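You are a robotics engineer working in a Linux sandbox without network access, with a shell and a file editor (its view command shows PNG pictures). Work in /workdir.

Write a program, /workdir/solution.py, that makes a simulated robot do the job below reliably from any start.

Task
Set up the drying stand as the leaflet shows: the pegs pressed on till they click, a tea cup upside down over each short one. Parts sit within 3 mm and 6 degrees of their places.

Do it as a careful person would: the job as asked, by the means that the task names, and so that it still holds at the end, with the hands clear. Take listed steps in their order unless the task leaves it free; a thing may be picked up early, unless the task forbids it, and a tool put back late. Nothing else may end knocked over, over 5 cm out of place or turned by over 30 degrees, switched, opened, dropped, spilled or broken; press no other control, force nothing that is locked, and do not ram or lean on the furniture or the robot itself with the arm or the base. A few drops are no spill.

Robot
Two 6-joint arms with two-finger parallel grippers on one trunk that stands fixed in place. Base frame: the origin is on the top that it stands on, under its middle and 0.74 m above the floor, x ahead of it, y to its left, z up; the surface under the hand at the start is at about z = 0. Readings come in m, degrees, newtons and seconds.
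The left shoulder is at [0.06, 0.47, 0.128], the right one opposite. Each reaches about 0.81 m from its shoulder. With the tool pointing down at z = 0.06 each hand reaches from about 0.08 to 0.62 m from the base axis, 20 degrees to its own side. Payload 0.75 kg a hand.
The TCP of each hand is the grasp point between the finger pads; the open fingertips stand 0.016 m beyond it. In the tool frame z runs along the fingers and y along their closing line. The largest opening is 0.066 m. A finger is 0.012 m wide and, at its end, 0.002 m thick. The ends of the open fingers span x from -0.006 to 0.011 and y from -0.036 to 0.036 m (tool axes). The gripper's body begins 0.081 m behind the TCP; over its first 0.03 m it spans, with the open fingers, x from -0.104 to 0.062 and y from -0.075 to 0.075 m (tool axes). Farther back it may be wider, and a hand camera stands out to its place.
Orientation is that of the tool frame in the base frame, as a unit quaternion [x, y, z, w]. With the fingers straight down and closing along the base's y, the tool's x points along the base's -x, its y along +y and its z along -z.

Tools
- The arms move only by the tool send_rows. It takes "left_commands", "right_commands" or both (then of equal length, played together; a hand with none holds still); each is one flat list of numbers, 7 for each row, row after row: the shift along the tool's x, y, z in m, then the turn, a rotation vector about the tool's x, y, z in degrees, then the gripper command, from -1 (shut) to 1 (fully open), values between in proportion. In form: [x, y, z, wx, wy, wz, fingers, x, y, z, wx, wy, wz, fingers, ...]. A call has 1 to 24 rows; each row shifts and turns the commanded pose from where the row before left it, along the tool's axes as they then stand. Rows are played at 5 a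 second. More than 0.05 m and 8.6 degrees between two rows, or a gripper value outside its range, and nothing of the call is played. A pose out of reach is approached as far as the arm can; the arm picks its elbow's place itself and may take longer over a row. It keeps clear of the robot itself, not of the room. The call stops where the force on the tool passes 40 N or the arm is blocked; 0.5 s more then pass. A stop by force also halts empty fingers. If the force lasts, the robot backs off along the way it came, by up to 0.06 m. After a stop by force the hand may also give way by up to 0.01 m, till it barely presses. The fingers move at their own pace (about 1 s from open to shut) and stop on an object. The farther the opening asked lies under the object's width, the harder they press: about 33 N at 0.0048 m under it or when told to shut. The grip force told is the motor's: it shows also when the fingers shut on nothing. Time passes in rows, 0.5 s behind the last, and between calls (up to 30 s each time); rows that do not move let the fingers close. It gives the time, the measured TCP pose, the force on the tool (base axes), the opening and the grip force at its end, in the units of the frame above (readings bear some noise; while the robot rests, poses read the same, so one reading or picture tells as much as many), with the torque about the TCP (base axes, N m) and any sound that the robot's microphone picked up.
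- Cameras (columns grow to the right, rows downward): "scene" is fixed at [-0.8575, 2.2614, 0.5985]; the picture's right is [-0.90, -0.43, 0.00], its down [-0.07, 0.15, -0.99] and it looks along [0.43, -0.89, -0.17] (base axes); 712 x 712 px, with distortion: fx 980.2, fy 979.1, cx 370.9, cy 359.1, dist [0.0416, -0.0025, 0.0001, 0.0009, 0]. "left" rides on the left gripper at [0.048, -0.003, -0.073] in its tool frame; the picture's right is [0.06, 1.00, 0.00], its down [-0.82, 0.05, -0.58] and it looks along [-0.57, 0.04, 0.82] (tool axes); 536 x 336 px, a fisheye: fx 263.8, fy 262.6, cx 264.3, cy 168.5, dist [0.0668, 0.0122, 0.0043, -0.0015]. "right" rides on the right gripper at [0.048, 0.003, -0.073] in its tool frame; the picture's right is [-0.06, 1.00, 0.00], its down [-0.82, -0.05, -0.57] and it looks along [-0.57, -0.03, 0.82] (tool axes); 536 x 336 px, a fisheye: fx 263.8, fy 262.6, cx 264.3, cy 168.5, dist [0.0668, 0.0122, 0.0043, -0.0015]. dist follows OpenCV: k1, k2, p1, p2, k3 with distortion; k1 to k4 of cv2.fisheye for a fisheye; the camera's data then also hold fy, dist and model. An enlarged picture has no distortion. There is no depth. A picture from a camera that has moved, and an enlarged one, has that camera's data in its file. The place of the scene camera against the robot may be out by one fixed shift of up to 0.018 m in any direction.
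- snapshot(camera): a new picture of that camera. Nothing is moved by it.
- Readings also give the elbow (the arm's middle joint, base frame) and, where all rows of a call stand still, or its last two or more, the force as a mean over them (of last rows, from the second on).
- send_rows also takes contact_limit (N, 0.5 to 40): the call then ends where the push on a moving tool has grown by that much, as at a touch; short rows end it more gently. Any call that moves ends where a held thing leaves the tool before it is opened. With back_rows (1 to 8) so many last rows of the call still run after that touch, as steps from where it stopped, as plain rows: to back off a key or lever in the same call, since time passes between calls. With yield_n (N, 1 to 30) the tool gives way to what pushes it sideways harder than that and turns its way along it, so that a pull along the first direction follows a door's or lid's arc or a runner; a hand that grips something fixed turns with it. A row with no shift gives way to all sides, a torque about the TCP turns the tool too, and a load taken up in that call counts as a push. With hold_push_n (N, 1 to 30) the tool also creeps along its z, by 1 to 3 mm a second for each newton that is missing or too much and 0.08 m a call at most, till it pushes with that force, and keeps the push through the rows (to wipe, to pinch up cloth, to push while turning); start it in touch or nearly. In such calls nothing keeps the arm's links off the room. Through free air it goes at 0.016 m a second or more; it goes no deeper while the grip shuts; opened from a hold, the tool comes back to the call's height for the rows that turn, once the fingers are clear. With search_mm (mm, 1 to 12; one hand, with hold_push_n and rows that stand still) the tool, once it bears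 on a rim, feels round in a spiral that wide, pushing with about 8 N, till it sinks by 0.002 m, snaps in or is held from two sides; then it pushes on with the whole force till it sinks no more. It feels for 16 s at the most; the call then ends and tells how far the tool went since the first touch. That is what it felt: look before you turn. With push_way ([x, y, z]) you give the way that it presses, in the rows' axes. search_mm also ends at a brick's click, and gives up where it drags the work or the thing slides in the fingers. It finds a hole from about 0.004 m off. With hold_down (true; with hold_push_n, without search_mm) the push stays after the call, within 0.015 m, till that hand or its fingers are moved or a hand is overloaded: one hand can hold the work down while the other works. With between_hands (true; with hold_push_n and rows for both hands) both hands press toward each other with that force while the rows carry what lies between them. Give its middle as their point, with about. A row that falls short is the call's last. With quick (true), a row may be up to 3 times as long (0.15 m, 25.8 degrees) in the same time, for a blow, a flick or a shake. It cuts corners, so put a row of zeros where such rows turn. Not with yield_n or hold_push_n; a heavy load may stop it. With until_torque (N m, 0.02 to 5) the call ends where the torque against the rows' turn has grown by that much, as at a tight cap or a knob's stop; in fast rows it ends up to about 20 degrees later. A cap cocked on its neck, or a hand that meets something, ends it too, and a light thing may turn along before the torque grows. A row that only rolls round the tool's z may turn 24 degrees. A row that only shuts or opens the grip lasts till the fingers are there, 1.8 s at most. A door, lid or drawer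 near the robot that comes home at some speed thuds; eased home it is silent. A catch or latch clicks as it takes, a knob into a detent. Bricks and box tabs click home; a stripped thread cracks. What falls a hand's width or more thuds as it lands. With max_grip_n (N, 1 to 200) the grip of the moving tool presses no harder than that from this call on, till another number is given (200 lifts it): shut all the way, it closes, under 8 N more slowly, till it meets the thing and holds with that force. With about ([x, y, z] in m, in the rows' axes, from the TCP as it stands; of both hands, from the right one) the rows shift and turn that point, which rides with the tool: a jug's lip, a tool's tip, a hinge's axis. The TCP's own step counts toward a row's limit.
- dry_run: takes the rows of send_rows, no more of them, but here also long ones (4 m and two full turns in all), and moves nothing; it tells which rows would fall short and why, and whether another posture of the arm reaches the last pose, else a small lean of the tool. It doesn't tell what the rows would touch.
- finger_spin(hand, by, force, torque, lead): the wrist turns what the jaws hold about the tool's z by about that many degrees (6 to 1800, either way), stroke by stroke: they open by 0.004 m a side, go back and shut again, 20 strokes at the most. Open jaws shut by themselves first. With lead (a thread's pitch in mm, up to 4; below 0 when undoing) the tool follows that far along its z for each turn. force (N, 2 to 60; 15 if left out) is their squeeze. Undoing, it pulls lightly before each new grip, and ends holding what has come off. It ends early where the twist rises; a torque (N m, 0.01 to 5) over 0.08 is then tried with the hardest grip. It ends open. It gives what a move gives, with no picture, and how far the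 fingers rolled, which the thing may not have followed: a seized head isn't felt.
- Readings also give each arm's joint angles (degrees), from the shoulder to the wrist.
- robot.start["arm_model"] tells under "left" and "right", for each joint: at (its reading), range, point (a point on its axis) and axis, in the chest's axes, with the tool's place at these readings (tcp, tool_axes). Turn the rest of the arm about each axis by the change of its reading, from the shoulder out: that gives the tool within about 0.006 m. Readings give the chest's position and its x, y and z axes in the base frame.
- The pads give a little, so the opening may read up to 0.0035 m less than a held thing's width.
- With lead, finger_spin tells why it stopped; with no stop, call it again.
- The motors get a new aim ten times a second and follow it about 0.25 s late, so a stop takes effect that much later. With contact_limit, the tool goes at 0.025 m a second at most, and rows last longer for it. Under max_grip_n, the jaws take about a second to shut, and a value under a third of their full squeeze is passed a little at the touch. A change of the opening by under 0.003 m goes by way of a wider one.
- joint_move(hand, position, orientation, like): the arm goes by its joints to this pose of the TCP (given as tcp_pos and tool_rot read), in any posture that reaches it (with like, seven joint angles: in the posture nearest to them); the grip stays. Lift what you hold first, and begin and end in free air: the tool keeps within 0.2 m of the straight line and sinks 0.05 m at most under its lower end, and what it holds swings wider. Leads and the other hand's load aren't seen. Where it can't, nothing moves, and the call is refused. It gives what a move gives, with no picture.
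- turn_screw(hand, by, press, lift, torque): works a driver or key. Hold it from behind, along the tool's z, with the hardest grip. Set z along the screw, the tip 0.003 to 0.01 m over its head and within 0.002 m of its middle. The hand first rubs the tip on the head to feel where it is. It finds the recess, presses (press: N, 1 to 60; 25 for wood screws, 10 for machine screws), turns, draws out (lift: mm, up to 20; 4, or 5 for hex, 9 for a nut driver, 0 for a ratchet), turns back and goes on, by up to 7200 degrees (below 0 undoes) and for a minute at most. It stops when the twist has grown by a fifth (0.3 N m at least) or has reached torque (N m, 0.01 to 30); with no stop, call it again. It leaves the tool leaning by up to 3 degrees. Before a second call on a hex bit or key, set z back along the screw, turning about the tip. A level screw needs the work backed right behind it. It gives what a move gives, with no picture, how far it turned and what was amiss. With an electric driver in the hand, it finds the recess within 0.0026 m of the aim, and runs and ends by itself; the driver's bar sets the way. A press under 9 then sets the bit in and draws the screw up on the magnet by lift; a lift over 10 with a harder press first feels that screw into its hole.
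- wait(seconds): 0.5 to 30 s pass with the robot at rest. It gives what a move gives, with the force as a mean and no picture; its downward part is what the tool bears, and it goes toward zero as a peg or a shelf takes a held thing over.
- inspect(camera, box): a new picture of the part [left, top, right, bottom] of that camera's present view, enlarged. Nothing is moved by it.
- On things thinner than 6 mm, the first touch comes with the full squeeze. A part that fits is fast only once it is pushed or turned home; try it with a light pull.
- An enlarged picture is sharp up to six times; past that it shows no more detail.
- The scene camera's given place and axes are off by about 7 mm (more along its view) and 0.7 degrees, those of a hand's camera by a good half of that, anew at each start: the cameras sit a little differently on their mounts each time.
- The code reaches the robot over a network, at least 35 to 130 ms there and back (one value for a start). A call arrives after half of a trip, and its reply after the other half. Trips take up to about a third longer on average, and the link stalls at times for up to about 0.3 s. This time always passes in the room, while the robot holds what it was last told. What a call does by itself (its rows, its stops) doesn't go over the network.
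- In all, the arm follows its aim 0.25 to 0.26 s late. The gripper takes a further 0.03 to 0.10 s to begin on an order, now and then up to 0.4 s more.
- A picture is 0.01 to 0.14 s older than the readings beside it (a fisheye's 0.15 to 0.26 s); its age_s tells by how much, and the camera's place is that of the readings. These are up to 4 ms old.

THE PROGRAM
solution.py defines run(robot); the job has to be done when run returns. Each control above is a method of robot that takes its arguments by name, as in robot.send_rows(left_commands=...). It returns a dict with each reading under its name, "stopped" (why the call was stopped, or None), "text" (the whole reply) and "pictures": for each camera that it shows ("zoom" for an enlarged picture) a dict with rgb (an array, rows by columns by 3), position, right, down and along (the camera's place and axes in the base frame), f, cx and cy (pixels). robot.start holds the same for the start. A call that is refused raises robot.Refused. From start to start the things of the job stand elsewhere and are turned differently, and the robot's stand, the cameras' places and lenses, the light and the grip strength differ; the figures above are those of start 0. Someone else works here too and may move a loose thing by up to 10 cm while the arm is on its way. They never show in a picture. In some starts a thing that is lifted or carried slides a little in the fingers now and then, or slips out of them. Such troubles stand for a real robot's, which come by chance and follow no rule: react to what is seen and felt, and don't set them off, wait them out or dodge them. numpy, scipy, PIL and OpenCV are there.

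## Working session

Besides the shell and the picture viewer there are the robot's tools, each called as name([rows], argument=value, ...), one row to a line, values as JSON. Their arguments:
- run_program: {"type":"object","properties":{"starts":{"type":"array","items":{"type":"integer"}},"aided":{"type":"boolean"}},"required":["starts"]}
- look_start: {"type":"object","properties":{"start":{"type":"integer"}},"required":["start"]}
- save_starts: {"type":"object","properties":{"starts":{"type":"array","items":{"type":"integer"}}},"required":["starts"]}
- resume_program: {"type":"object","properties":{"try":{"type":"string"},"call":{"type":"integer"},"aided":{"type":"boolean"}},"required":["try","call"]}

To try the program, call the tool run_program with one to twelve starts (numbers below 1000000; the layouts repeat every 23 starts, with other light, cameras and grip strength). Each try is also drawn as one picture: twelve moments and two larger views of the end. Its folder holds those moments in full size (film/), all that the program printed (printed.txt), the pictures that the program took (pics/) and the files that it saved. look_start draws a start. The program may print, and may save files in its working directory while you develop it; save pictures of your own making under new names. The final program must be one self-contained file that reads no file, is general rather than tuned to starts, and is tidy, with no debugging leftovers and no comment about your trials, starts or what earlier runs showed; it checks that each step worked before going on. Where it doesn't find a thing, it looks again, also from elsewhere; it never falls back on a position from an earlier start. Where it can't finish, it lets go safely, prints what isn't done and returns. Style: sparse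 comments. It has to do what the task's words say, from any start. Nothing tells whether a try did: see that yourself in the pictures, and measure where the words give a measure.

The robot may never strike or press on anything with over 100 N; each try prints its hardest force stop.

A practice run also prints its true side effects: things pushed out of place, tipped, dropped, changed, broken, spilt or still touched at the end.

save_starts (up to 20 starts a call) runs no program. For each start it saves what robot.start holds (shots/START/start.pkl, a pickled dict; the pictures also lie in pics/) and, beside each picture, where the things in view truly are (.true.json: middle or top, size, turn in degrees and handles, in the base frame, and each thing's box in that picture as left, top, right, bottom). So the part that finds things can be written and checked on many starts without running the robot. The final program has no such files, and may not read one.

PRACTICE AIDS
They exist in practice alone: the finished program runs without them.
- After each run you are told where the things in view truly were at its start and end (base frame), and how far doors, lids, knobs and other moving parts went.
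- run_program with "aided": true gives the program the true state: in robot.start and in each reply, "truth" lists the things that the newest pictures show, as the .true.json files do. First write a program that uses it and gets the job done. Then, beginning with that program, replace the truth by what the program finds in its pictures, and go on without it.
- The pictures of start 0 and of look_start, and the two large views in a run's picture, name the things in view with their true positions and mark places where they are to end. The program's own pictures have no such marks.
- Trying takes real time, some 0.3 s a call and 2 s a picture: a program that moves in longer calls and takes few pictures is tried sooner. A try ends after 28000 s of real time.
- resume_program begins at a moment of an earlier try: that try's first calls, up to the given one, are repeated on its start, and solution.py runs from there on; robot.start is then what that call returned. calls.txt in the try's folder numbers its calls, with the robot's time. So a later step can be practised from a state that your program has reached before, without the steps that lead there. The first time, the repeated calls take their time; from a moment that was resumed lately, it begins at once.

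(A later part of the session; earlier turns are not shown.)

```bash
cd /workdir && cat src/50_arm.py src/60_plan.py
```

```text
# ------------------------------------------------------------------- the arms

JOINT_LOW = np.array([-170, -90, -78, -80, 12, -165]) * DEG
JOINT_HIGH = np.array([170, 66, 72, 80, 120, 165]) * DEG
JOINT_SPARE = 4 * DEG
STIFFNESS = np.array([43, 265, 227, 78, 37, 10.4])
USEFUL_REACH = 0.585
FINE_JOINTS = [0, 3, 4, 5]
TOUCH = 8.0
ENTERED = 0.0035


class Trouble(Exception):
    """Something is not as expected, and the table has to be looked over anew."""


def eased(count):
    return (1 - np.cos(np.linspace(0, np.pi, count + 1)[1:])) / 2


def sag_and_play(q):
    """How far each joint's aim must lie from the joint to bear gravity, and how much more to overcome friction."""
    tool, points, axes = chain(np.zeros(3), q)
    masses = ((0.6, points[2], 2), (0.6, points[3], 3), (0.9, tool((0, 0, -0.11)), 6))
    load = sum(mass * ((at - points)[:, 0] * axes[:, 1] - (at - points)[:, 1] * axes[:, 0]) * (np.arange(6) < joints)
               for mass, at, joints in masses)
    sag = np.array([0, -0.1, -0.35, 0, 0, 0]) - load * (0, 1.48, 0, 6.6, 3.5, 0)
    return sag * DEG, np.array([0.14, 0.47 + 0.83 * load[1], 0.47, 0.12, 0.22, 0.17]) * DEG


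class Arm:
    """Moves one arm to true poses, allowing for its geometry's errors and its joints' friction."""

    def __init__(self, robot, hand):
        self.robot, self.hand = robot, hand
        start = robot.start
        self.shoulder = np.add(start["chest position"], start["arm_model"][hand]["point"][1])
        self.heard = ""
        self.read(start)
        self.kinematics = Kinematics(self.shoulder, self.reading.inv() * camera_reading(start["pictures"][hand]))
        self.aim, self.synced = self.q, False
        self.way, self.trim = np.zeros((2, 6))
        self.gap = FULL_OPENING

    def read(self, reply):
        self.reply = reply
        self.reading = Pose(reply[self.hand + "_tcp_pos"], Rotation.from_quat(reply[self.hand + "_tool_rot"]).as_matrix())
        self.opening = reply[self.hand + "_grip_width"]
        self.q = joints_for(self.shoulder, self.reading)
        self.heard += str(reply.get("heard") or "")

    @property
    def tool(self):
        return self.kinematics.tool(self.q)

    def slack(self, tool):
        """How far within reach a pose lies, in m; negative where the arm can't take it."""
        q = self.kinematics.joints(tool)
        room = min((q - JOINT_LOW).min(), (JOINT_HIGH - q).min()) * 0.2
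        return min(USEFUL_REACH - stretch(self.shoulder, tool), room)

    def joints(self, tool):
        return np.clip(self.kinematics.joints(tool), JOINT_LOW - JOINT_SPARE, JOINT_HIGH + JOINT_SPARE)

    def sync(self):
        """Rows are relative, so the commanded pose has to be made known at the start and after a stop."""
        aim = self.q + sag_and_play(self.q)[0]
        pose = chain(self.shoulder, aim)[0]
        try:
            self.read(self.robot.joint_move(hand=self.hand, position=pose.p.tolist(), like=self.reply[self.hand + "_joint angles"],
                                            orientation=Rotation.from_matrix(pose.R).as_quat().tolist()))
        except self.robot.Refused:
            return
        self.aim, self.synced = aim, True
        self.way, self.trim = np.zeros((2, 6))

    def _rows(self, a, b):
        step = chain(self.shoulder, a)[0].inv() * chain(self.shoulder, b)[0]
        turn = rotvec(step.R) / DEG
        if norm(step.p) < 0.049 and norm(turn) < 8.5 and np.abs(b - a).max() < 20 * DEG:
            return [[*step.p, *turn]]
        return self._rows(a, (a + b) / 2) + self._rows((a + b) / 2, b)

    def send(self, aims, still=0):
        """Plays commanded joint angles as rows; raises Trouble if the arm is stopped."""
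        rows = [row for a, b in zip([self.aim, *aims], aims) for row in self._rows(a, b)] + [[0] * 6] * still
        rows = [row + [2 * self.gap / FULL_OPENING - 1] for row in rows]
        for i in range(0, len(rows), 24):
            self.read(self.robot.send_rows(**{self.hand + "_commands": np.ravel(rows[i:i + 24]).tolist()}))
            if self.reply["stopped"]:
                self.aim, self.synced, self.way = self.q, False, np.zeros(6)
                raise Trouble("the %s arm was stopped: %s" % (self.hand, self.reply["stopped"]))
        self.aim = [self.aim, *aims][-1]

    def fingers(self, gap):
        self.gap = gap
        self.send([], 1)

    def follow(self, path, still=0):
        if not self.synced:
            self.sync()
        q, aim, aims, run = self.q, self.aim, [], np.zeros(6)
        for goal in path:
            moving = np.abs(goal - q) > 0.05 * DEG
            way = np.where(moving, np.sign(goal - q), self.way)
            run = run * (way == self.way) + np.abs(goal - q) * moving
            self.way, q = way, np.where(moving, goal, q)
            sag, play = sag_and_play(goal)
            aim = np.where(moving, goal + sag + self.trim + way * play, aim)
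            aims.append(aim)
        self.send(aims, still)
        self.trim = np.clip(self.trim + 0.4 * (q - self.q) * (run > 0.6 * DEG), -0.8 * DEG, 0.8 * DEG)

    def nudge(self, change):
        """Turns joints by small angles, taking up the play of those that turn round."""
        way = np.where(np.abs(change) > 0.025 * DEG, np.sign(change), 0)
        taken_up = (way - self.way) * sag_and_play(self.q)[1] * 0.8
        aim = self.aim + (change + taken_up) * (way != 0)
        self.way = np.where(way != 0, way, self.way)
        self.send([(self.aim + aim) / 2, aim])

    def relax(self):
        if not self.synced:
            return
        self.way = np.zeros(6)
        self.send([self.q + sag_and_play(self.q)[0] + self.trim])

    def jacobian(self, point):
        _, points, axes = chain(self.shoulder, self.q + self.kinematics.zeros)
        return np.c_[np.cross(axes, self.kinematics.base.inv()(point) - points), axes].T

    def align(self, held, goal, tolerance):
        """Steers by the waist and the wrist, so that the shoulder alone can let the held frame down onto the goal."""
        weights = np.array([1 / (0.1 * MM), 1 / (0.1 * MM), 0, 1 / DEG, 1 / DEG, 3 / DEG])
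        damping = np.diag(np.square(np.array([0.5, 4, 0.5, 1]) / DEG))
        for _ in range(7):
            now = self.tool * held
            jac, change = self.jacobian(now.p), np.zeros(6)
            error = goal.minus(now) + jac[:, 1] * max(now.p[2] - goal.p[2], 0) / jac[2, 1]
            if norm(error[:2]) < tolerance and abs(error[5]) < tolerance / 0.035:
                return
            a = jac[:, FINE_JOINTS] * weights[:, None]
            change[FINE_JOINTS] = np.linalg.solve(a.T @ a + damping, a.T @ (error * weights))
            self.nudge(change * (np.abs(change) > 0.15 * np.abs(change).max()))

    def approach(self, held, goal, above=0.008):
        q = self.joints(goal * held.inv())
        q[1] -= above / norm(goal.p[:2] - self.shoulder[:2])
        self.straight(self.kinematics.tool(q), 0.012)
        self.align(held, goal, 0.55 * MM)

    def lower(self, held, goal, entry=0.0, force=TOUCH, until=None):
        """Lets the held frame down by the shoulder, gently till it is past the entry's height, then with that force.

        The other joints keep it upright from the entry on and bear their share of the load. Returns the height left.
        """
        jac = self.jacobian((self.tool * held).p)
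        sinking, bearing, lever = -np.linalg.inv(jac)[:, 2], -jac[2] / STIFFNESS, -jac[2, 1]
        lag, unloaded = (sum(sag_and_play(self.q)) + self.trim)[1], self.aim
        if self.way[1] > 0:
            lag += np.clip(self.aim[1] - self.q[1] - lag, -0.4 * DEG, 0.4 * DEG) / 2
        self.way[1], self.heard = 1, ""
        guided = min(entry, (self.tool * held).p[2] - goal.p[2])
        for _ in range(14):
            left = (self.tool * held).p[2] - goal.p[2]
            pressing = (self.aim[1] - self.q[1] - lag) / bearing[1]
            most = force if left < entry - ENTERED else TOUCH
            if left < 0.7 * MM or pressing > most or (until and until in self.heard):
                break
            drop = min(max(left - entry, 0) + min(most + 3 - pressing, 9) * bearing[1] * lever, left)
            aim = unloaded + sinking * max(guided - left, 0) + bearing * max(pressing - 4, 0)
            aim[1] = self.aim[1] + max(drop, MM) / lever + max(-pressing - 3, 0) * bearing[1]
            self.send([self.aim + (aim - self.aim) * t for t in (0.4, 0.8, 1)])
        return (self.tool * held).p[2] - goal.p[2]

    def line(self, start, goal, step=0.03):
        """Joint angles along a straight line of the tool."""
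        d = goal.minus(start)
        count = 1 + int(np.pi / 2 * max(norm(d[:3]) / step, norm(d[3:]) / (7 * DEG)))
        return [self.joints(start.plus(d * t)) for t in eased(count)]

    def straight(self, goal, step=0.02, still=0):
        self.follow(self.line(self.tool, goal, step), still)

    def swing(self, start, goal):
        """Joint angles along a straight line of the joints."""
        a, b = self.joints(start), self.joints(goal)
        poses = [chain(self.shoulder, a + (b - a) * t)[0] for t in np.linspace(0, 1, 7)]
        steps = np.array([p.minus(o) for p, o in zip(poses, poses[1:])]).reshape(6, 2, 3)
        rate = (np.linalg.norm(steps, axis=2) / (0.04, 7.5 * DEG)).max() * 6
        t = np.cumsum([0.3, 0.65] + [1] * int(rate) + [0.65, 0.35, 0.15])
        return [a + (b - a) * s for s in t / t[-1]]

    def at_height(self, tool, z):
        """That pose at another height, drawn in toward the shoulder if it must be."""
        wrist = tool.p - tool.R[:, 2] * WRIST_TO_TCP - self.shoulder + UP * (z - tool.p[2])
        most = np.sqrt(max((USEFUL_REACH + 0.005) ** 2 - wrist[2] ** 2, 0.01))
        inward = wrist[:2] * min(0, most / norm(wrist[:2]) - 1)
        return tool.moved(*inward, z - tool.p[2])


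# ------------------------------------------------------------------- planning

# A grip: its height on the part, the hand's heading against the part's length, the width held, and a handicap.
Grip = namedtuple("Grip", "height turn width handicap")
GRIPS = {
    PEG: [Grip(0.032, 0, 0.018, 0)],
    TALL_PEG: [Grip(0.06, 0, 0.017, 0)],
    CUP: [Grip(0.027, 0, 0.049, 0), Grip(0.038, 0, 0.047, 2)],
    HOOP: [Grip(0.045, 90 * DEG, 0.051, 0), Grip(0.069, 0, 0.005, 2)],
    HOLDER: [Grip(0.055, 0, 0.056, 0)],
    DIVIDER: [Grip(0.075, 0, 0.003, 0), Grip(0.08, 90 * DEG, 0.036, 0)],
}
LEANS = np.array([-28, -15, 0, 12, 24, 35, 45, 55]) * DEG
PINCH = np.array([3, 0, 8]) * MM
STAND_OFF = 0.065
HOVER = 0.035
AWKWARD, NO_WAY = 7.0, 100.0
Move = namedtuple("Move", "cost arm grip lean source target")


def gap_for(grip):
    return min(grip.width + 0.022, FULL_OPENING)


def grasp_pose(part, grip, lean):
    axes = part.R @ tool_axes(grip.turn, lean)
    return Pose(part(UP * grip.height) - axes @ PINCH, axes)


def backed_off(tool, distance=STAND_OFF):
    return tool.moved(*(tool.R[:, 2] * -distance))


def room_for(arm, tools, gap, boxes, load=()):
    """The least distance of the fingers, the gripper, the arm's links and a load from the boxes and the table."""
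    hand = np.vstack([finger_points(gap), BODY_POINTS, *load])
    thick = np.r_[np.where(hand[:, 2] < -0.06, 0.004, 0), np.full(6, 0.04)]
    least = np.inf
    for tool in tools:
        elbow, wrist = chain(arm.shoulder, arm.kinematics.joints(tool) + arm.kinematics.zeros)[1][2:4]
        points = np.vstack([tool(hand), np.linspace(wrist, elbow, 6)])
        near = boxes[clearance(boxes, tool.p[None] * (1, 1, 0), each=True)[:, 0] < 0.45]
        near = near[near[:, 6] + near[:, 7] * near[:, 3] > points[:, 2].min() - 0.04]
        free = np.minimum(clearance(near, points), points[:, 2] + 0.002) if len(near) else points[:, 2]
        least = min(least, (free - thick).min())
    return least


def frames_in_sight(arm, tool, slab):
    """Roughly the share of the slab's frames that the hand's camera sees past the fingers."""
    q = (tool * arm.kinematics.mount).inv()(slab(RIMS))
    across, down = np.arctan2(q[:, :2], q[:, 2:]).T / DEG
    return np.mean((np.abs(across) < np.where(down < -8, 52, 10)) & (np.abs(down) < 33))


def turns_of(kind, pose):
    """The poses in which the part looks the same."""
    if pose.tilt > 45 * DEG and not kind.period:
        level = np.arctan2(-pose.R[2, 1], -pose.R[2, 0])
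        return [pose * standing(0, 0, level + a) for a in (0, np.pi)]
    return [pose * standing(0, 0, a) for a in np.arange(0, 2 * np.pi - 1e-6, kind.period or 15 * DEG)]


def stance(arm, kind, pose, grip, lean, boxes, slab=None):
    """The cost of taking a part there with that grip, or of setting it on the slab, and the part's pose that goes with it."""
    rated = []
    for part in turns_of(kind, pose):
        tool = grasp_pose(part, grip, lean)
        above = [tool.moved(z=HOVER), backed_off(tool)]
        slack = min(arm.slack(t) for t in (tool, *above))
        if slack > 0 and tool.R[2, 2] < -0.4:
            cost = 2 * (1 - min(slack, 0.03) / 0.03) ** 2 + (arm.kinematics.joints(tool)[3] / (50 * DEG)) ** 2
            if slab is not None:
                cost += 1.5 * (1 - min(frames_in_sight(arm, above[0], slab), 0.4) / 0.4) ** 2
            rated.append((cost, part, [tool, backed_off(tool, STAND_OFF / 2), above[1]]))
    best = (NO_WAY, pose)
    for cost, part, tools in sorted(rated, key=lambda r: r[0]):
        if cost >= best[0]:
            break
        room = room_for(arm, tools[:1], gap_for(grip), boxes)
        if room > 0.003 and lean:
            room = min(room, room_for(arm, tools[1:], gap_for(grip), boxes))
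        cost += 6 * (1 - min(room, 0.016) / 0.016) ** 2
        if room > 0.003 and cost < best[0]:
            best = (cost, part)
    return best


def stances(arms, kind, pose, boxes, slab=None):
    return {(arm, grip, lean): stance(arm, kind, pose, grip, lean, boxes, slab)
            for arm in arms for grip in GRIPS[kind] for lean in LEANS}


def best_move(sources, targets):
    """The cheapest way to carry a part, given the stances at both ends."""
    return min((Move(source[0] + targets[key][0] + key[1].handicap + (key[2] / (32 * DEG)) ** 2, *key, source[1], targets[key][1])
                for key, source in sources.items()), key=lambda move: move.cost)


def free_spots(boxes, count=6):
    """Spots on the table, within easy reach, with room all round."""
    spots = lattice(np.arange(0.16, 0.5, 0.02), np.arange(-0.5, 0.3, 0.02), [0.005])
    room, found = np.minimum(clearance(boxes, spots), 0.1) - 0.05 * np.linalg.norm(spots - (0.25, -0.05, 0), axis=1), []
    while len(found) < count and room.max() > 0.035:
        found.append(spots[room.argmax(), :2])
        room[np.linalg.norm(spots[:, :2] - found[-1], axis=1) < 0.1] = 0
    return found


def best_relay(arms, thing, sources, targets, boxes):
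    """The cheapest move to a free spot on the table, counting the way on from there."""
    best = Move(NO_WAY, *[None] * 5)
    for spot in free_spots(boxes):
        for yaw in np.arange(0, thing.kind.period or 1e-6, 45 * DEG):
            there = stances(arms, thing.kind, standing(*spot, yaw), boxes)
            move = best_move(sources, there)
            cost = move.cost + (best_move(there, targets).cost if targets else 0)
            if cost < best.cost:
                best = move._replace(cost=cost)
    return best


def plan(arms, table, kind):
    """The next part of a kind to take, how, and its place; no place where it is only to be set down elsewhere."""
    loose, places = table.loose(kind), table.vacant(kind)
    count = min(len(loose), len(places))
    sources = [stances(arms, kind, t.pose, table.obstacles(t)) for t in loose]
    on_slab = next((t for t in loose if norm(t.pose.p - table.seat(kind, places[0]).p) < 0.03), None)
    boxes = table.obstacles(loose[0] if len(loose) == 1 else on_slab)
    targets = [stances(arms, kind, table.seat(kind, place), boxes, table.slab) for place in places[:count]]
    moves = [[best_move(s, t) for t in targets] for s in sources]
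    first = min(permutations(range(len(loose)), count),
                key=lambda order: sum(moves[i][j].cost * (1 if j else 1.5) for j, i in enumerate(order)))[0]
    if on_slab:
        first = loose.index(on_slab)
    thing, move = loose[first], moves[first][0]
    if move.cost > AWKWARD and kind is not DIVIDER:
        relay = best_relay(arms, thing, sources[first], targets[0], table.obstacles(thing))
        if relay.cost + AWKWARD / 2 < min(move.cost, NO_WAY):
            return thing, relay, None
    if move.cost < NO_WAY:
        return thing, move, places[0]
    others = [t for t in table.things if t.place is None and t is not thing and t.kind is not DIVIDER]
    for other in sorted(others, key=lambda t: norm(t.pose.p - thing.pose.p))[:2]:
        relay = best_relay(arms, other, stances(arms, other.kind, other.pose, table.obstacles(other)), None, table.obstacles())
        if relay.cost < NO_WAY and norm(other.pose.p - thing.pose.p) < 0.15:
            return other, relay, None
    raise Trouble("there is no way to take the " + kind.name)
```

```bash
cd /workdir && cat src/65_errand.py src/70_job.py
```

```text
# ------------------------------------------------------------ moving one part

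# How far above its seat a part is clear of what receives it, and where it has to be in line with it.
CLEAR = {PEG: 0.012, TALL_PEG: 0.012, CUP: 0.048, HOOP: 0.008, HOLDER: 0.008, DIVIDER: 0.067}
ENTRY = {**CLEAR, CUP: 0.0, DIVIDER: 0.063}
LOOK_OVER = 0.028
PRESS = 28.0
# How far a held part may be from a guess (tool axes), how far to search for its outline, and how much better it must fit.
FIRM = (spread(0.6 * MM, 0.2 * MM, 0.3 * MM, 0.3 * DEG, 0.5 * DEG, 0.5 * DEG), (2.5 * MM, 1.2 * MM), 0.0)
SLID = (spread(4 * MM, 0.3 * MM, 4 * MM, 0.4 * DEG, 0.6 * DEG, 0.6 * DEG), (7 * MM, 4 * MM, 2 * MM, 1.2 * MM), 0.1)
TURNED = (spread(4 * MM, 0.4 * MM, 4 * MM, DEG, 6 * DEG, 5 * DEG), SLID[1], 0.17)
GUESSES = [(0, 0, FIRM), (0, 0, SLID), (0.009, 0, SLID), (0, 0, TURNED),
           *((drop, pivot * DEG, TURNED) for drop in (0.002, 0.012) for pivot in (-14, 14))]
AIMS = np.array([(0, 0, 0)] * 2 + [(np.cos(a), np.sin(a), 0) for a in np.arange(5) * 144 * DEG]) * 0.9 * MM


def seen_edge_on(kind, grip):
    """Whether the hand's camera can't tell where the part is within its own plane."""
    return kind is DIVIDER and not grip.turn


def fit_held(view, kind, grip, expected):
    """The pose of a held part, the share of its outline that fits, and whether it has slid or pivoted."""
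    view.hidden = view.paint(kind.wires, expected, 1, view.hidden)
    middle, axes = Pose(UP * grip.height), np.kron(np.eye(2), view.tool.R)
    pieces = [piece - middle.p for piece in kind.pieces]
    best, score, count = None, -np.inf, 0
    for drop, pivot, (info, reaches, margin) in GUESSES[:1] if seen_edge_on(kind, grip) else GUESSES:
        guess = (expected * middle).plus(np.r_[-UP * drop, view.tool.R[:, 1] * pivot])
        pose, _, [(fitting, in_sight)] = fit_part([view], pieces, kind.material, guess, axes @ info @ axes.T, reaches)
        share = fitting / max(in_sight, 1)
        if share - margin > score and fitting >= 1.1 * count:
            best, score, count = (pose * middle.inv(), share, margin > 0), share - margin, fitting
        if best[1] > 0.87:
            break
    return best


class Errand:
    def __init__(self, job, thing, move):
        self.job, self.table, self.thing, self.move = job, job.table, thing, move
        self.arm, self.grip, self.kind = move.arm, move.grip, thing.kind
        self.held = self.gripped = self.origin = None

    @property
    def holding(self):
        width = self.grip.width
        return self.held is not None and max(width - 0.006, 0.0008) < self.arm.opening < width + 0.002

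    def check_grip(self):
        if not self.holding:
            raise Trouble("the %s is not between the fingers" % self.kind.name)

    def pick(self):
        arm, thing, lean = self.arm, self.thing, self.move.lean
        arm.gap = gap_for(self.grip)
        self.job.travel(arm, backed_off(grasp_pose(self.move.source, self.grip, lean)))
        view = self.job.look(arm)
        thing.pose = self.move.source
        part, share, _ = self.table.refit([view], thing)
        if share < 0.45 or norm(part.p - thing.pose.p) > 0.008:
            raise Trouble("the %s is no longer where it was" % self.kind.name)
        near = [t for t in self.table.things if t.place is None and t is not thing and norm(t.pose.p - part.p) < 0.18]
        if not self.job.just_surveyed and any(self.table.gone(view, t) for t in near):
            raise Trouble("a part near the %s has been moved" % self.kind.name)
        self.job.just_surveyed = False
        if not seen_edge_on(self.kind, self.grip):
            thing.pose = part if self.kind.period else Pose(part.p, thing.pose.R)
        self.close_on(thing.pose)
        arm.straight(arm.tool.moved(z=0.03))

    def close_on(self, part):
        arm, tool = self.arm, grasp_pose(part, self.grip, self.move.lean)
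        arm.straight(tool.moved(z=MM))
        arm.align(Pose(), tool, 1.3 * MM)
        if arm.tool.p[2] > tool.p[2] + 2.5 * MM and arm.lower(Pose(), tool.moved(z=MM)) > 4 * MM:
            raise Trouble("the fingers met something at the " + self.kind.name)
        arm.fingers(0)
        held = arm.tool.inv() * part
        self.held = self.gripped = held.moved(y=-held(UP * self.grip.height)[1])
        self.origin = arm.tool * self.held
        self.check_grip()

    def measure(self):
        """Sees how the part sits in the hand, and returns the picture."""
        self.check_grip()
        view = self.job.look(self.arm)
        pose, share, slid = fit_held(view, self.kind, self.grip, view.tool * self.gripped)
        if share < 0.4:
            raise Trouble("the %s has shifted in the hand" % self.kind.name)
        self.thing.pose, self.held = pose, view.tool.inv() * pose
        if slid:
            self.gripped = self.held
        return view

    def hover(self, target, height):
        """Holds the part over the target; returns the picture from there and the target, turned to suit a round part."""
        self.job.travel(self.arm, target.moved(z=height) * self.held.inv(), self.thing, self.held)
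        view = self.measure()
        if not self.kind.period:
            target = standing(*target.p[:2], self.thing.pose.yaw, target.p[2])
        tool = target * self.held.inv()
        if self.arm.slack(tool) < -0.01 or room_for(self.arm, [tool], gap_for(self.grip), self.table.obstacles(self.thing)) < -0.002:
            raise Trouble("the %s sits badly in the hand" % self.kind.name)
        return view, target

    def enter(self, seat):
        """Lets the part down into its seat; False where it doesn't get there."""
        arm, held, entry = self.arm, self.held, ENTRY[self.kind]
        arm.approach(held, seat.moved(z=max(entry - MM, 0)))
        self.check_grip()
        if self.kind in (PEG, TALL_PEG):
            with suppress(Trouble):
                arm.lower(held, seat.moved(z=-0.004), entry + 0.004, PRESS, "snap")
            return "snap" in arm.heard
        if self.kind is DIVIDER:
            return arm.lower(held, seat.moved(z=entry - 0.008), 0.008) < ENTERED and self.slide_home(seat)
        if self.kind is CUP:
            arm.lower(held, seat.moved(z=MM))
            arm.align(held, seat, 0.55 * MM)
        return arm.lower(held, seat.moved(z=0.3 * MM), entry) < ENTERED

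    def slide_home(self, seat):
        """Follows the grooves down in stages; a divider that has slid in the fingers gets there early."""
        for height in (0.04, 0.025, 0.012):
            self.arm.straight(seat.moved(z=height + 0.003) * self.held.inv(), 0.01)
            if self.arm.lower(self.held, seat.moved(z=height), 1.0, 2 * TOUCH) > ENTERED:
                return False
        return self.arm.lower(self.held, seat, 1.0) < 0.012

    def put(self, place):
        arm, thing, kind = self.arm, self.thing, self.kind
        seat = min(turns_of(kind, self.table.seat(kind, place)), key=lambda p: norm(p.minus(self.move.target)))
        for aim in AIMS:
            view, seat = self.hover(seat, CLEAR[kind] + LOOK_OVER)
            error, in_place = self.table.sight_slab(view, seat.p)
            if in_place is False:
                raise Trouble("the slab has been moved")
            if self.enter(seat.moved(*(error + aim))):
                break
            self.check_grip()
            arm.straight(arm.tool.moved(z=seat.p[2] + CLEAR[kind] + 0.012 - (arm.tool * self.held).p[2]))
        else:
            raise Trouble("the %s doesn't go into its place" % kind.name)
        thing.pose, thing.place = seat, place
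        view = self.let_go()
        if kind not in (PEG, TALL_PEG):
            pose, share, in_sight = self.table.refit([view], thing)
            if in_sight > 40 and share < 0.2:
                raise Trouble("the %s didn't stay in its place" % kind.name)
            thing.pose = pose.moved(*-self.table.sight_slab(view, seat.p)[0])
        if kind is CUP and norm(thing.pose.p - seat.p) > 1.8 * MM:
            thing.place = None

    def set_down(self, target):
        target = self.hover(target, LOOK_OVER)[1]
        self.arm.approach(self.held, target)
        self.arm.lower(self.held, target)
        self.thing.pose = target
        self.thing.pose, share, _ = self.table.refit([self.let_go()], self.thing)
        if share < 0.45:
            raise Trouble("the %s didn't stay where it was set down" % self.kind.name)

    def let_go(self):
        """Opens the hand and backs off; returns the picture from there."""
        arm = self.arm
        arm.relax()
        arm.fingers(gap_for(self.grip))
        self.held = None
        arm.straight(backed_off(arm.tool), still=2)
        return self.job.look(arm)

    def take_back(self):
        arm, held, origin = self.arm, self.held, self.origin
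        entry = 0.016 if self.kind is DIVIDER else 0.004
        self.thing.pose = origin
        for aim in AIMS[1:]:
            arm.straight(arm.at_height(arm.tool, arm.tool.p[2] + 0.015))
            self.job.travel(arm, origin.moved(z=LOOK_OVER) * held.inv(), self.thing, held)
            arm.approach(held, origin.moved(*aim[:2], entry))
            if arm.lower(held, origin, entry) < 0.01 or self.kind is not DIVIDER:
                break
        arm.relax()

    def give_up(self):
        """Takes a part that is still in the hand back to where it was, and clears the hand."""
        arm = self.arm
        if self.holding and self.thing.place is None:
            with suppress(Trouble):
                self.take_back()
        arm.fingers(gap_for(self.grip))
        self.held = None
        arm.straight(arm.at_height(backed_off(arm.tool, 0.04), arm.tool.p[2] + 0.04))


# -------------------------------------------------------------------- the job

# Where the hands look from: x, y, z, heading, lean, roll.
LOOKS = {
    "right": [(0.34, -0.42, 0.16, 80, 30, 0), (0.46, -0.35, 0.27, 60, 30, -15), (0.37, -0.2, 0.19, 140, -20, 15),
              (0.4, -0.18, 0.18, 160, 30, 0), (0.33, -0.01, 0.26, 90, 30, 0), (0.23, 0.01, 0.16, 10, 30, 15),
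              (0.25, -0.13, 0.17, -20, 30, 15), (0.29, -0.07, 0.19, -50, -20, -15), (0.24, -0.12, 0.19, -70, -20, 0),
              (0.3, -0.32, 0.26, -60, 30, 0), (0.41, -0.28, 0.24, -90, -10, 0), (0.28, -0.46, 0.3, -100, -20, 0),
              (0.31, -0.52, 0.28, 0, -20, 0), (0.46, -0.51, 0.28, 90, -20, 0)],
    "left": [(0.31, 0.24, 0.26, 30, -10, 0), (0.27, 0.11, 0.26, 30, -20, 0), (0.22, 0.09, 0.23, 0, 30, 0),
             (0.19, 0.01, 0.23, -10, -10, -15), (0.38, 0.12, 0.24, -70, 30, 15), (0.41, 0.08, 0.25, -80, 30, -15),
             (0.37, 0.11, 0.24, -160, 30, 15), (0.33, 0.09, 0.22, 170, -20, -15), (0.21, 0.38, 0.28, -110, -20, 0),
             (0.42, 0.37, 0.28, -90, 0, 0)]}
LOOKS_AT_SLAB = 9
MORE_LOOKS = {
    "right": [(0.2, -0.27, 0.19, 150, -15, 0), (0.19, -0.14, 0.19, -150, -15, 0), (0.09, -0.25, 0.2, 110, -10, 0),
              (0.22, -0.3, 0.19, 0, 0, 0), (0.42, -0.52, 0.2, 0, 0, 0), (0.42, -0.46, 0.21, -70, 0, 0),
              (0.3, -0.46, 0.21, -115, 0, 0)],
    "left": [(0.19, 0.14, 0.22, 150, -15, 0), (0.2, 0.25, 0.24, -150, -15, 0), (0.09, 0.24, 0.22, -110, -10, 0),
             (0.39, 0.11, 0.22, 0, 0, 0), (0.43, 0.2, 0.24, 30, 0, 0), (0.3, 0.2, 0.24, 90, -10, 0)]}
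PARK = {"left": Pose((0.3, 0.45, 0.31), tool_axes(0)), "right": Pose((0.3, -0.48, 0.26), tool_axes(0))}
ORDER = (PEG, CUP, HOOP, HOLDER, DIVIDER, TALL_PEG)
SPARE_TRIES = 4


class Job:
    def __init__(self, robot):
        self.robot = robot
        self.arms = [Arm(robot, hand) for hand in HANDS]
        self.table, self.gains = Table(), {}
        self.tries = {kind: 2 * kind.count + SPARE_TRIES for kind in ORDER}
        self.just_surveyed = False

    def travel(self, arm, goal, carried=None, held=None):
        """Goes over everything on the table to a pose; an empty hand also over whatever may have been moved."""
        if not arm.synced:
            arm.sync()
        start, boxes = arm.tool, self.table.obstacles(carried)
        load = [held(carried.kind.points)] if carried else []
        gap = round(max(arm.opening, arm.gap) + 0.002, 3)

        def room(path, *more):
            return room_for(arm, [arm.kinematics.tool(q) for q in path], gap, np.vstack([boxes, *more]), load)
        wanted = min(0.015, room([arm.q, arm.joints(goal)]) - 0.002)
        best = (-np.inf, None)
        for z in max(start.p[2], goal.p[2]) + np.arange(0, 0.26, 0.02):
            up, down = arm.at_height(start, z), arm.at_height(goal, z)
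            rise = arm.line(start, up) if z > start.p[2] + 0.003 else []
            sink = arm.line(down, goal) if z > goal.p[2] + 0.001 else []
            swing = arm.swing(up, down)
            over = room(swing) - wanted if len(swing) <= 6 else room(swing[1:-1], *([] if carried else ANYTHING)) - 0.02
            score = min(over, room(rise[::2] + sink[::2]) - wanted)
            if score > best[0] + 0.001:
                best = (score, rise + swing + sink)
            if score >= 0:
                break
        arm.follow(best[1], still=2)

    def use(self, arm):
        """Parks the other arms."""
        for other in self.arms:
            if other is not arm and norm(other.tool.p - PARK[other.hand].p) > 0.03:
                self.travel(other, PARK[other.hand])

    def view(self, arm, picture, opening):
        return HandView(picture, self.gains[arm.hand], arm.hand, arm.kinematics, arm.kinematics.joints_of(picture), opening)

    def look(self, arm):
        return self.view(arm, self.robot.snapshot(camera=arm.hand)["pictures"][arm.hand], arm.opening)

    def look_round(self, arm, looks):
        self.use(arm)
        arm.gap, boxes, pictures = FULL_OPENING, self.table.obstacles(), []
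        for x, y, z, *angles in looks:
            tool = Pose((x, y, z), tool_axes(*np.multiply(angles, DEG)))
            if room_for(arm, [tool], FULL_OPENING, boxes) < 0.025:
                tool = arm.at_height(tool, z + 0.025)
            if room_for(arm, [tool], FULL_OPENING, boxes) > 0.005:
                self.travel(arm, tool)
                pictures.append(self.robot.snapshot(camera=arm.hand)["pictures"][arm.hand])
        if arm.hand not in self.gains:
            self.gains[arm.hand] = white_balance(pictures)
        return [self.view(arm, picture, FULL_OPENING) for picture in pictures]

    def survey(self):
        """Looks the whole table over, and from further places if a part is still missing."""
        views = []
        for looks in (LOOKS, MORE_LOOKS):
            views += [view for arm in self.arms[::-1] for view in self.look_round(arm, looks[arm.hand])]
            self.use(None)
            self.table.update(views, {arm.hand: arm.kinematics for arm in self.arms})
            if not any(map(self.table.missing, KINDS)):
                break
        self.just_surveyed = True

    def inspect(self):
        """Looks the stand over once more."""
        views = self.look_round(self.arms[1], LOOKS["right"][:LOOKS_AT_SLAB])
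        for thing in self.table.things:
            if thing.place is not None and not self.table.confirm(views, thing):
                raise Trouble("a %s is out of its place" % thing.kind.name)

    def advance(self, kind):
        if not self.table.loose(kind):
            self.tries[kind] //= 3
            raise Trouble("a %s has not been found" % kind.name)
        thing, move, place = plan(self.arms, self.table, kind)
        self.use(move.arm)
        errand = Errand(self, thing, move)
        try:
            errand.pick()
            if place is None:
                errand.set_down(move.target)
            else:
                errand.put(place)
        except Trouble:
            errand.give_up()
            raise

    def work(self):
        tries = self.tries
        surveyed = inspected = False
        for _ in range(sum(tries.values()) + SPARE_TRIES):
            try:
                if not surveyed:
                    self.survey()
                surveyed = True
                kind = next((k for k in ORDER if self.table.vacant(k) and tries[k]), None)
                if kind:
                    tries[kind], inspected = tries[kind] - 1, False
                    self.advance(kind)
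                elif inspected:
                    return
                else:
                    inspected = True
                    self.inspect()
            except Trouble as trouble:
                print("Looking again:", trouble)
                surveyed = False


def run(robot):
    job = Job(robot)
    job.work()
    job.use(None)
    undone = ["%d x %s" % (kind.count - len(job.table.filled(kind)), kind.name)
              for kind in ORDER if len(job.table.filled(kind)) < kind.count]
    print("Not in place: " + ", ".join(undone) if undone else "The drying stand is set up.")
```

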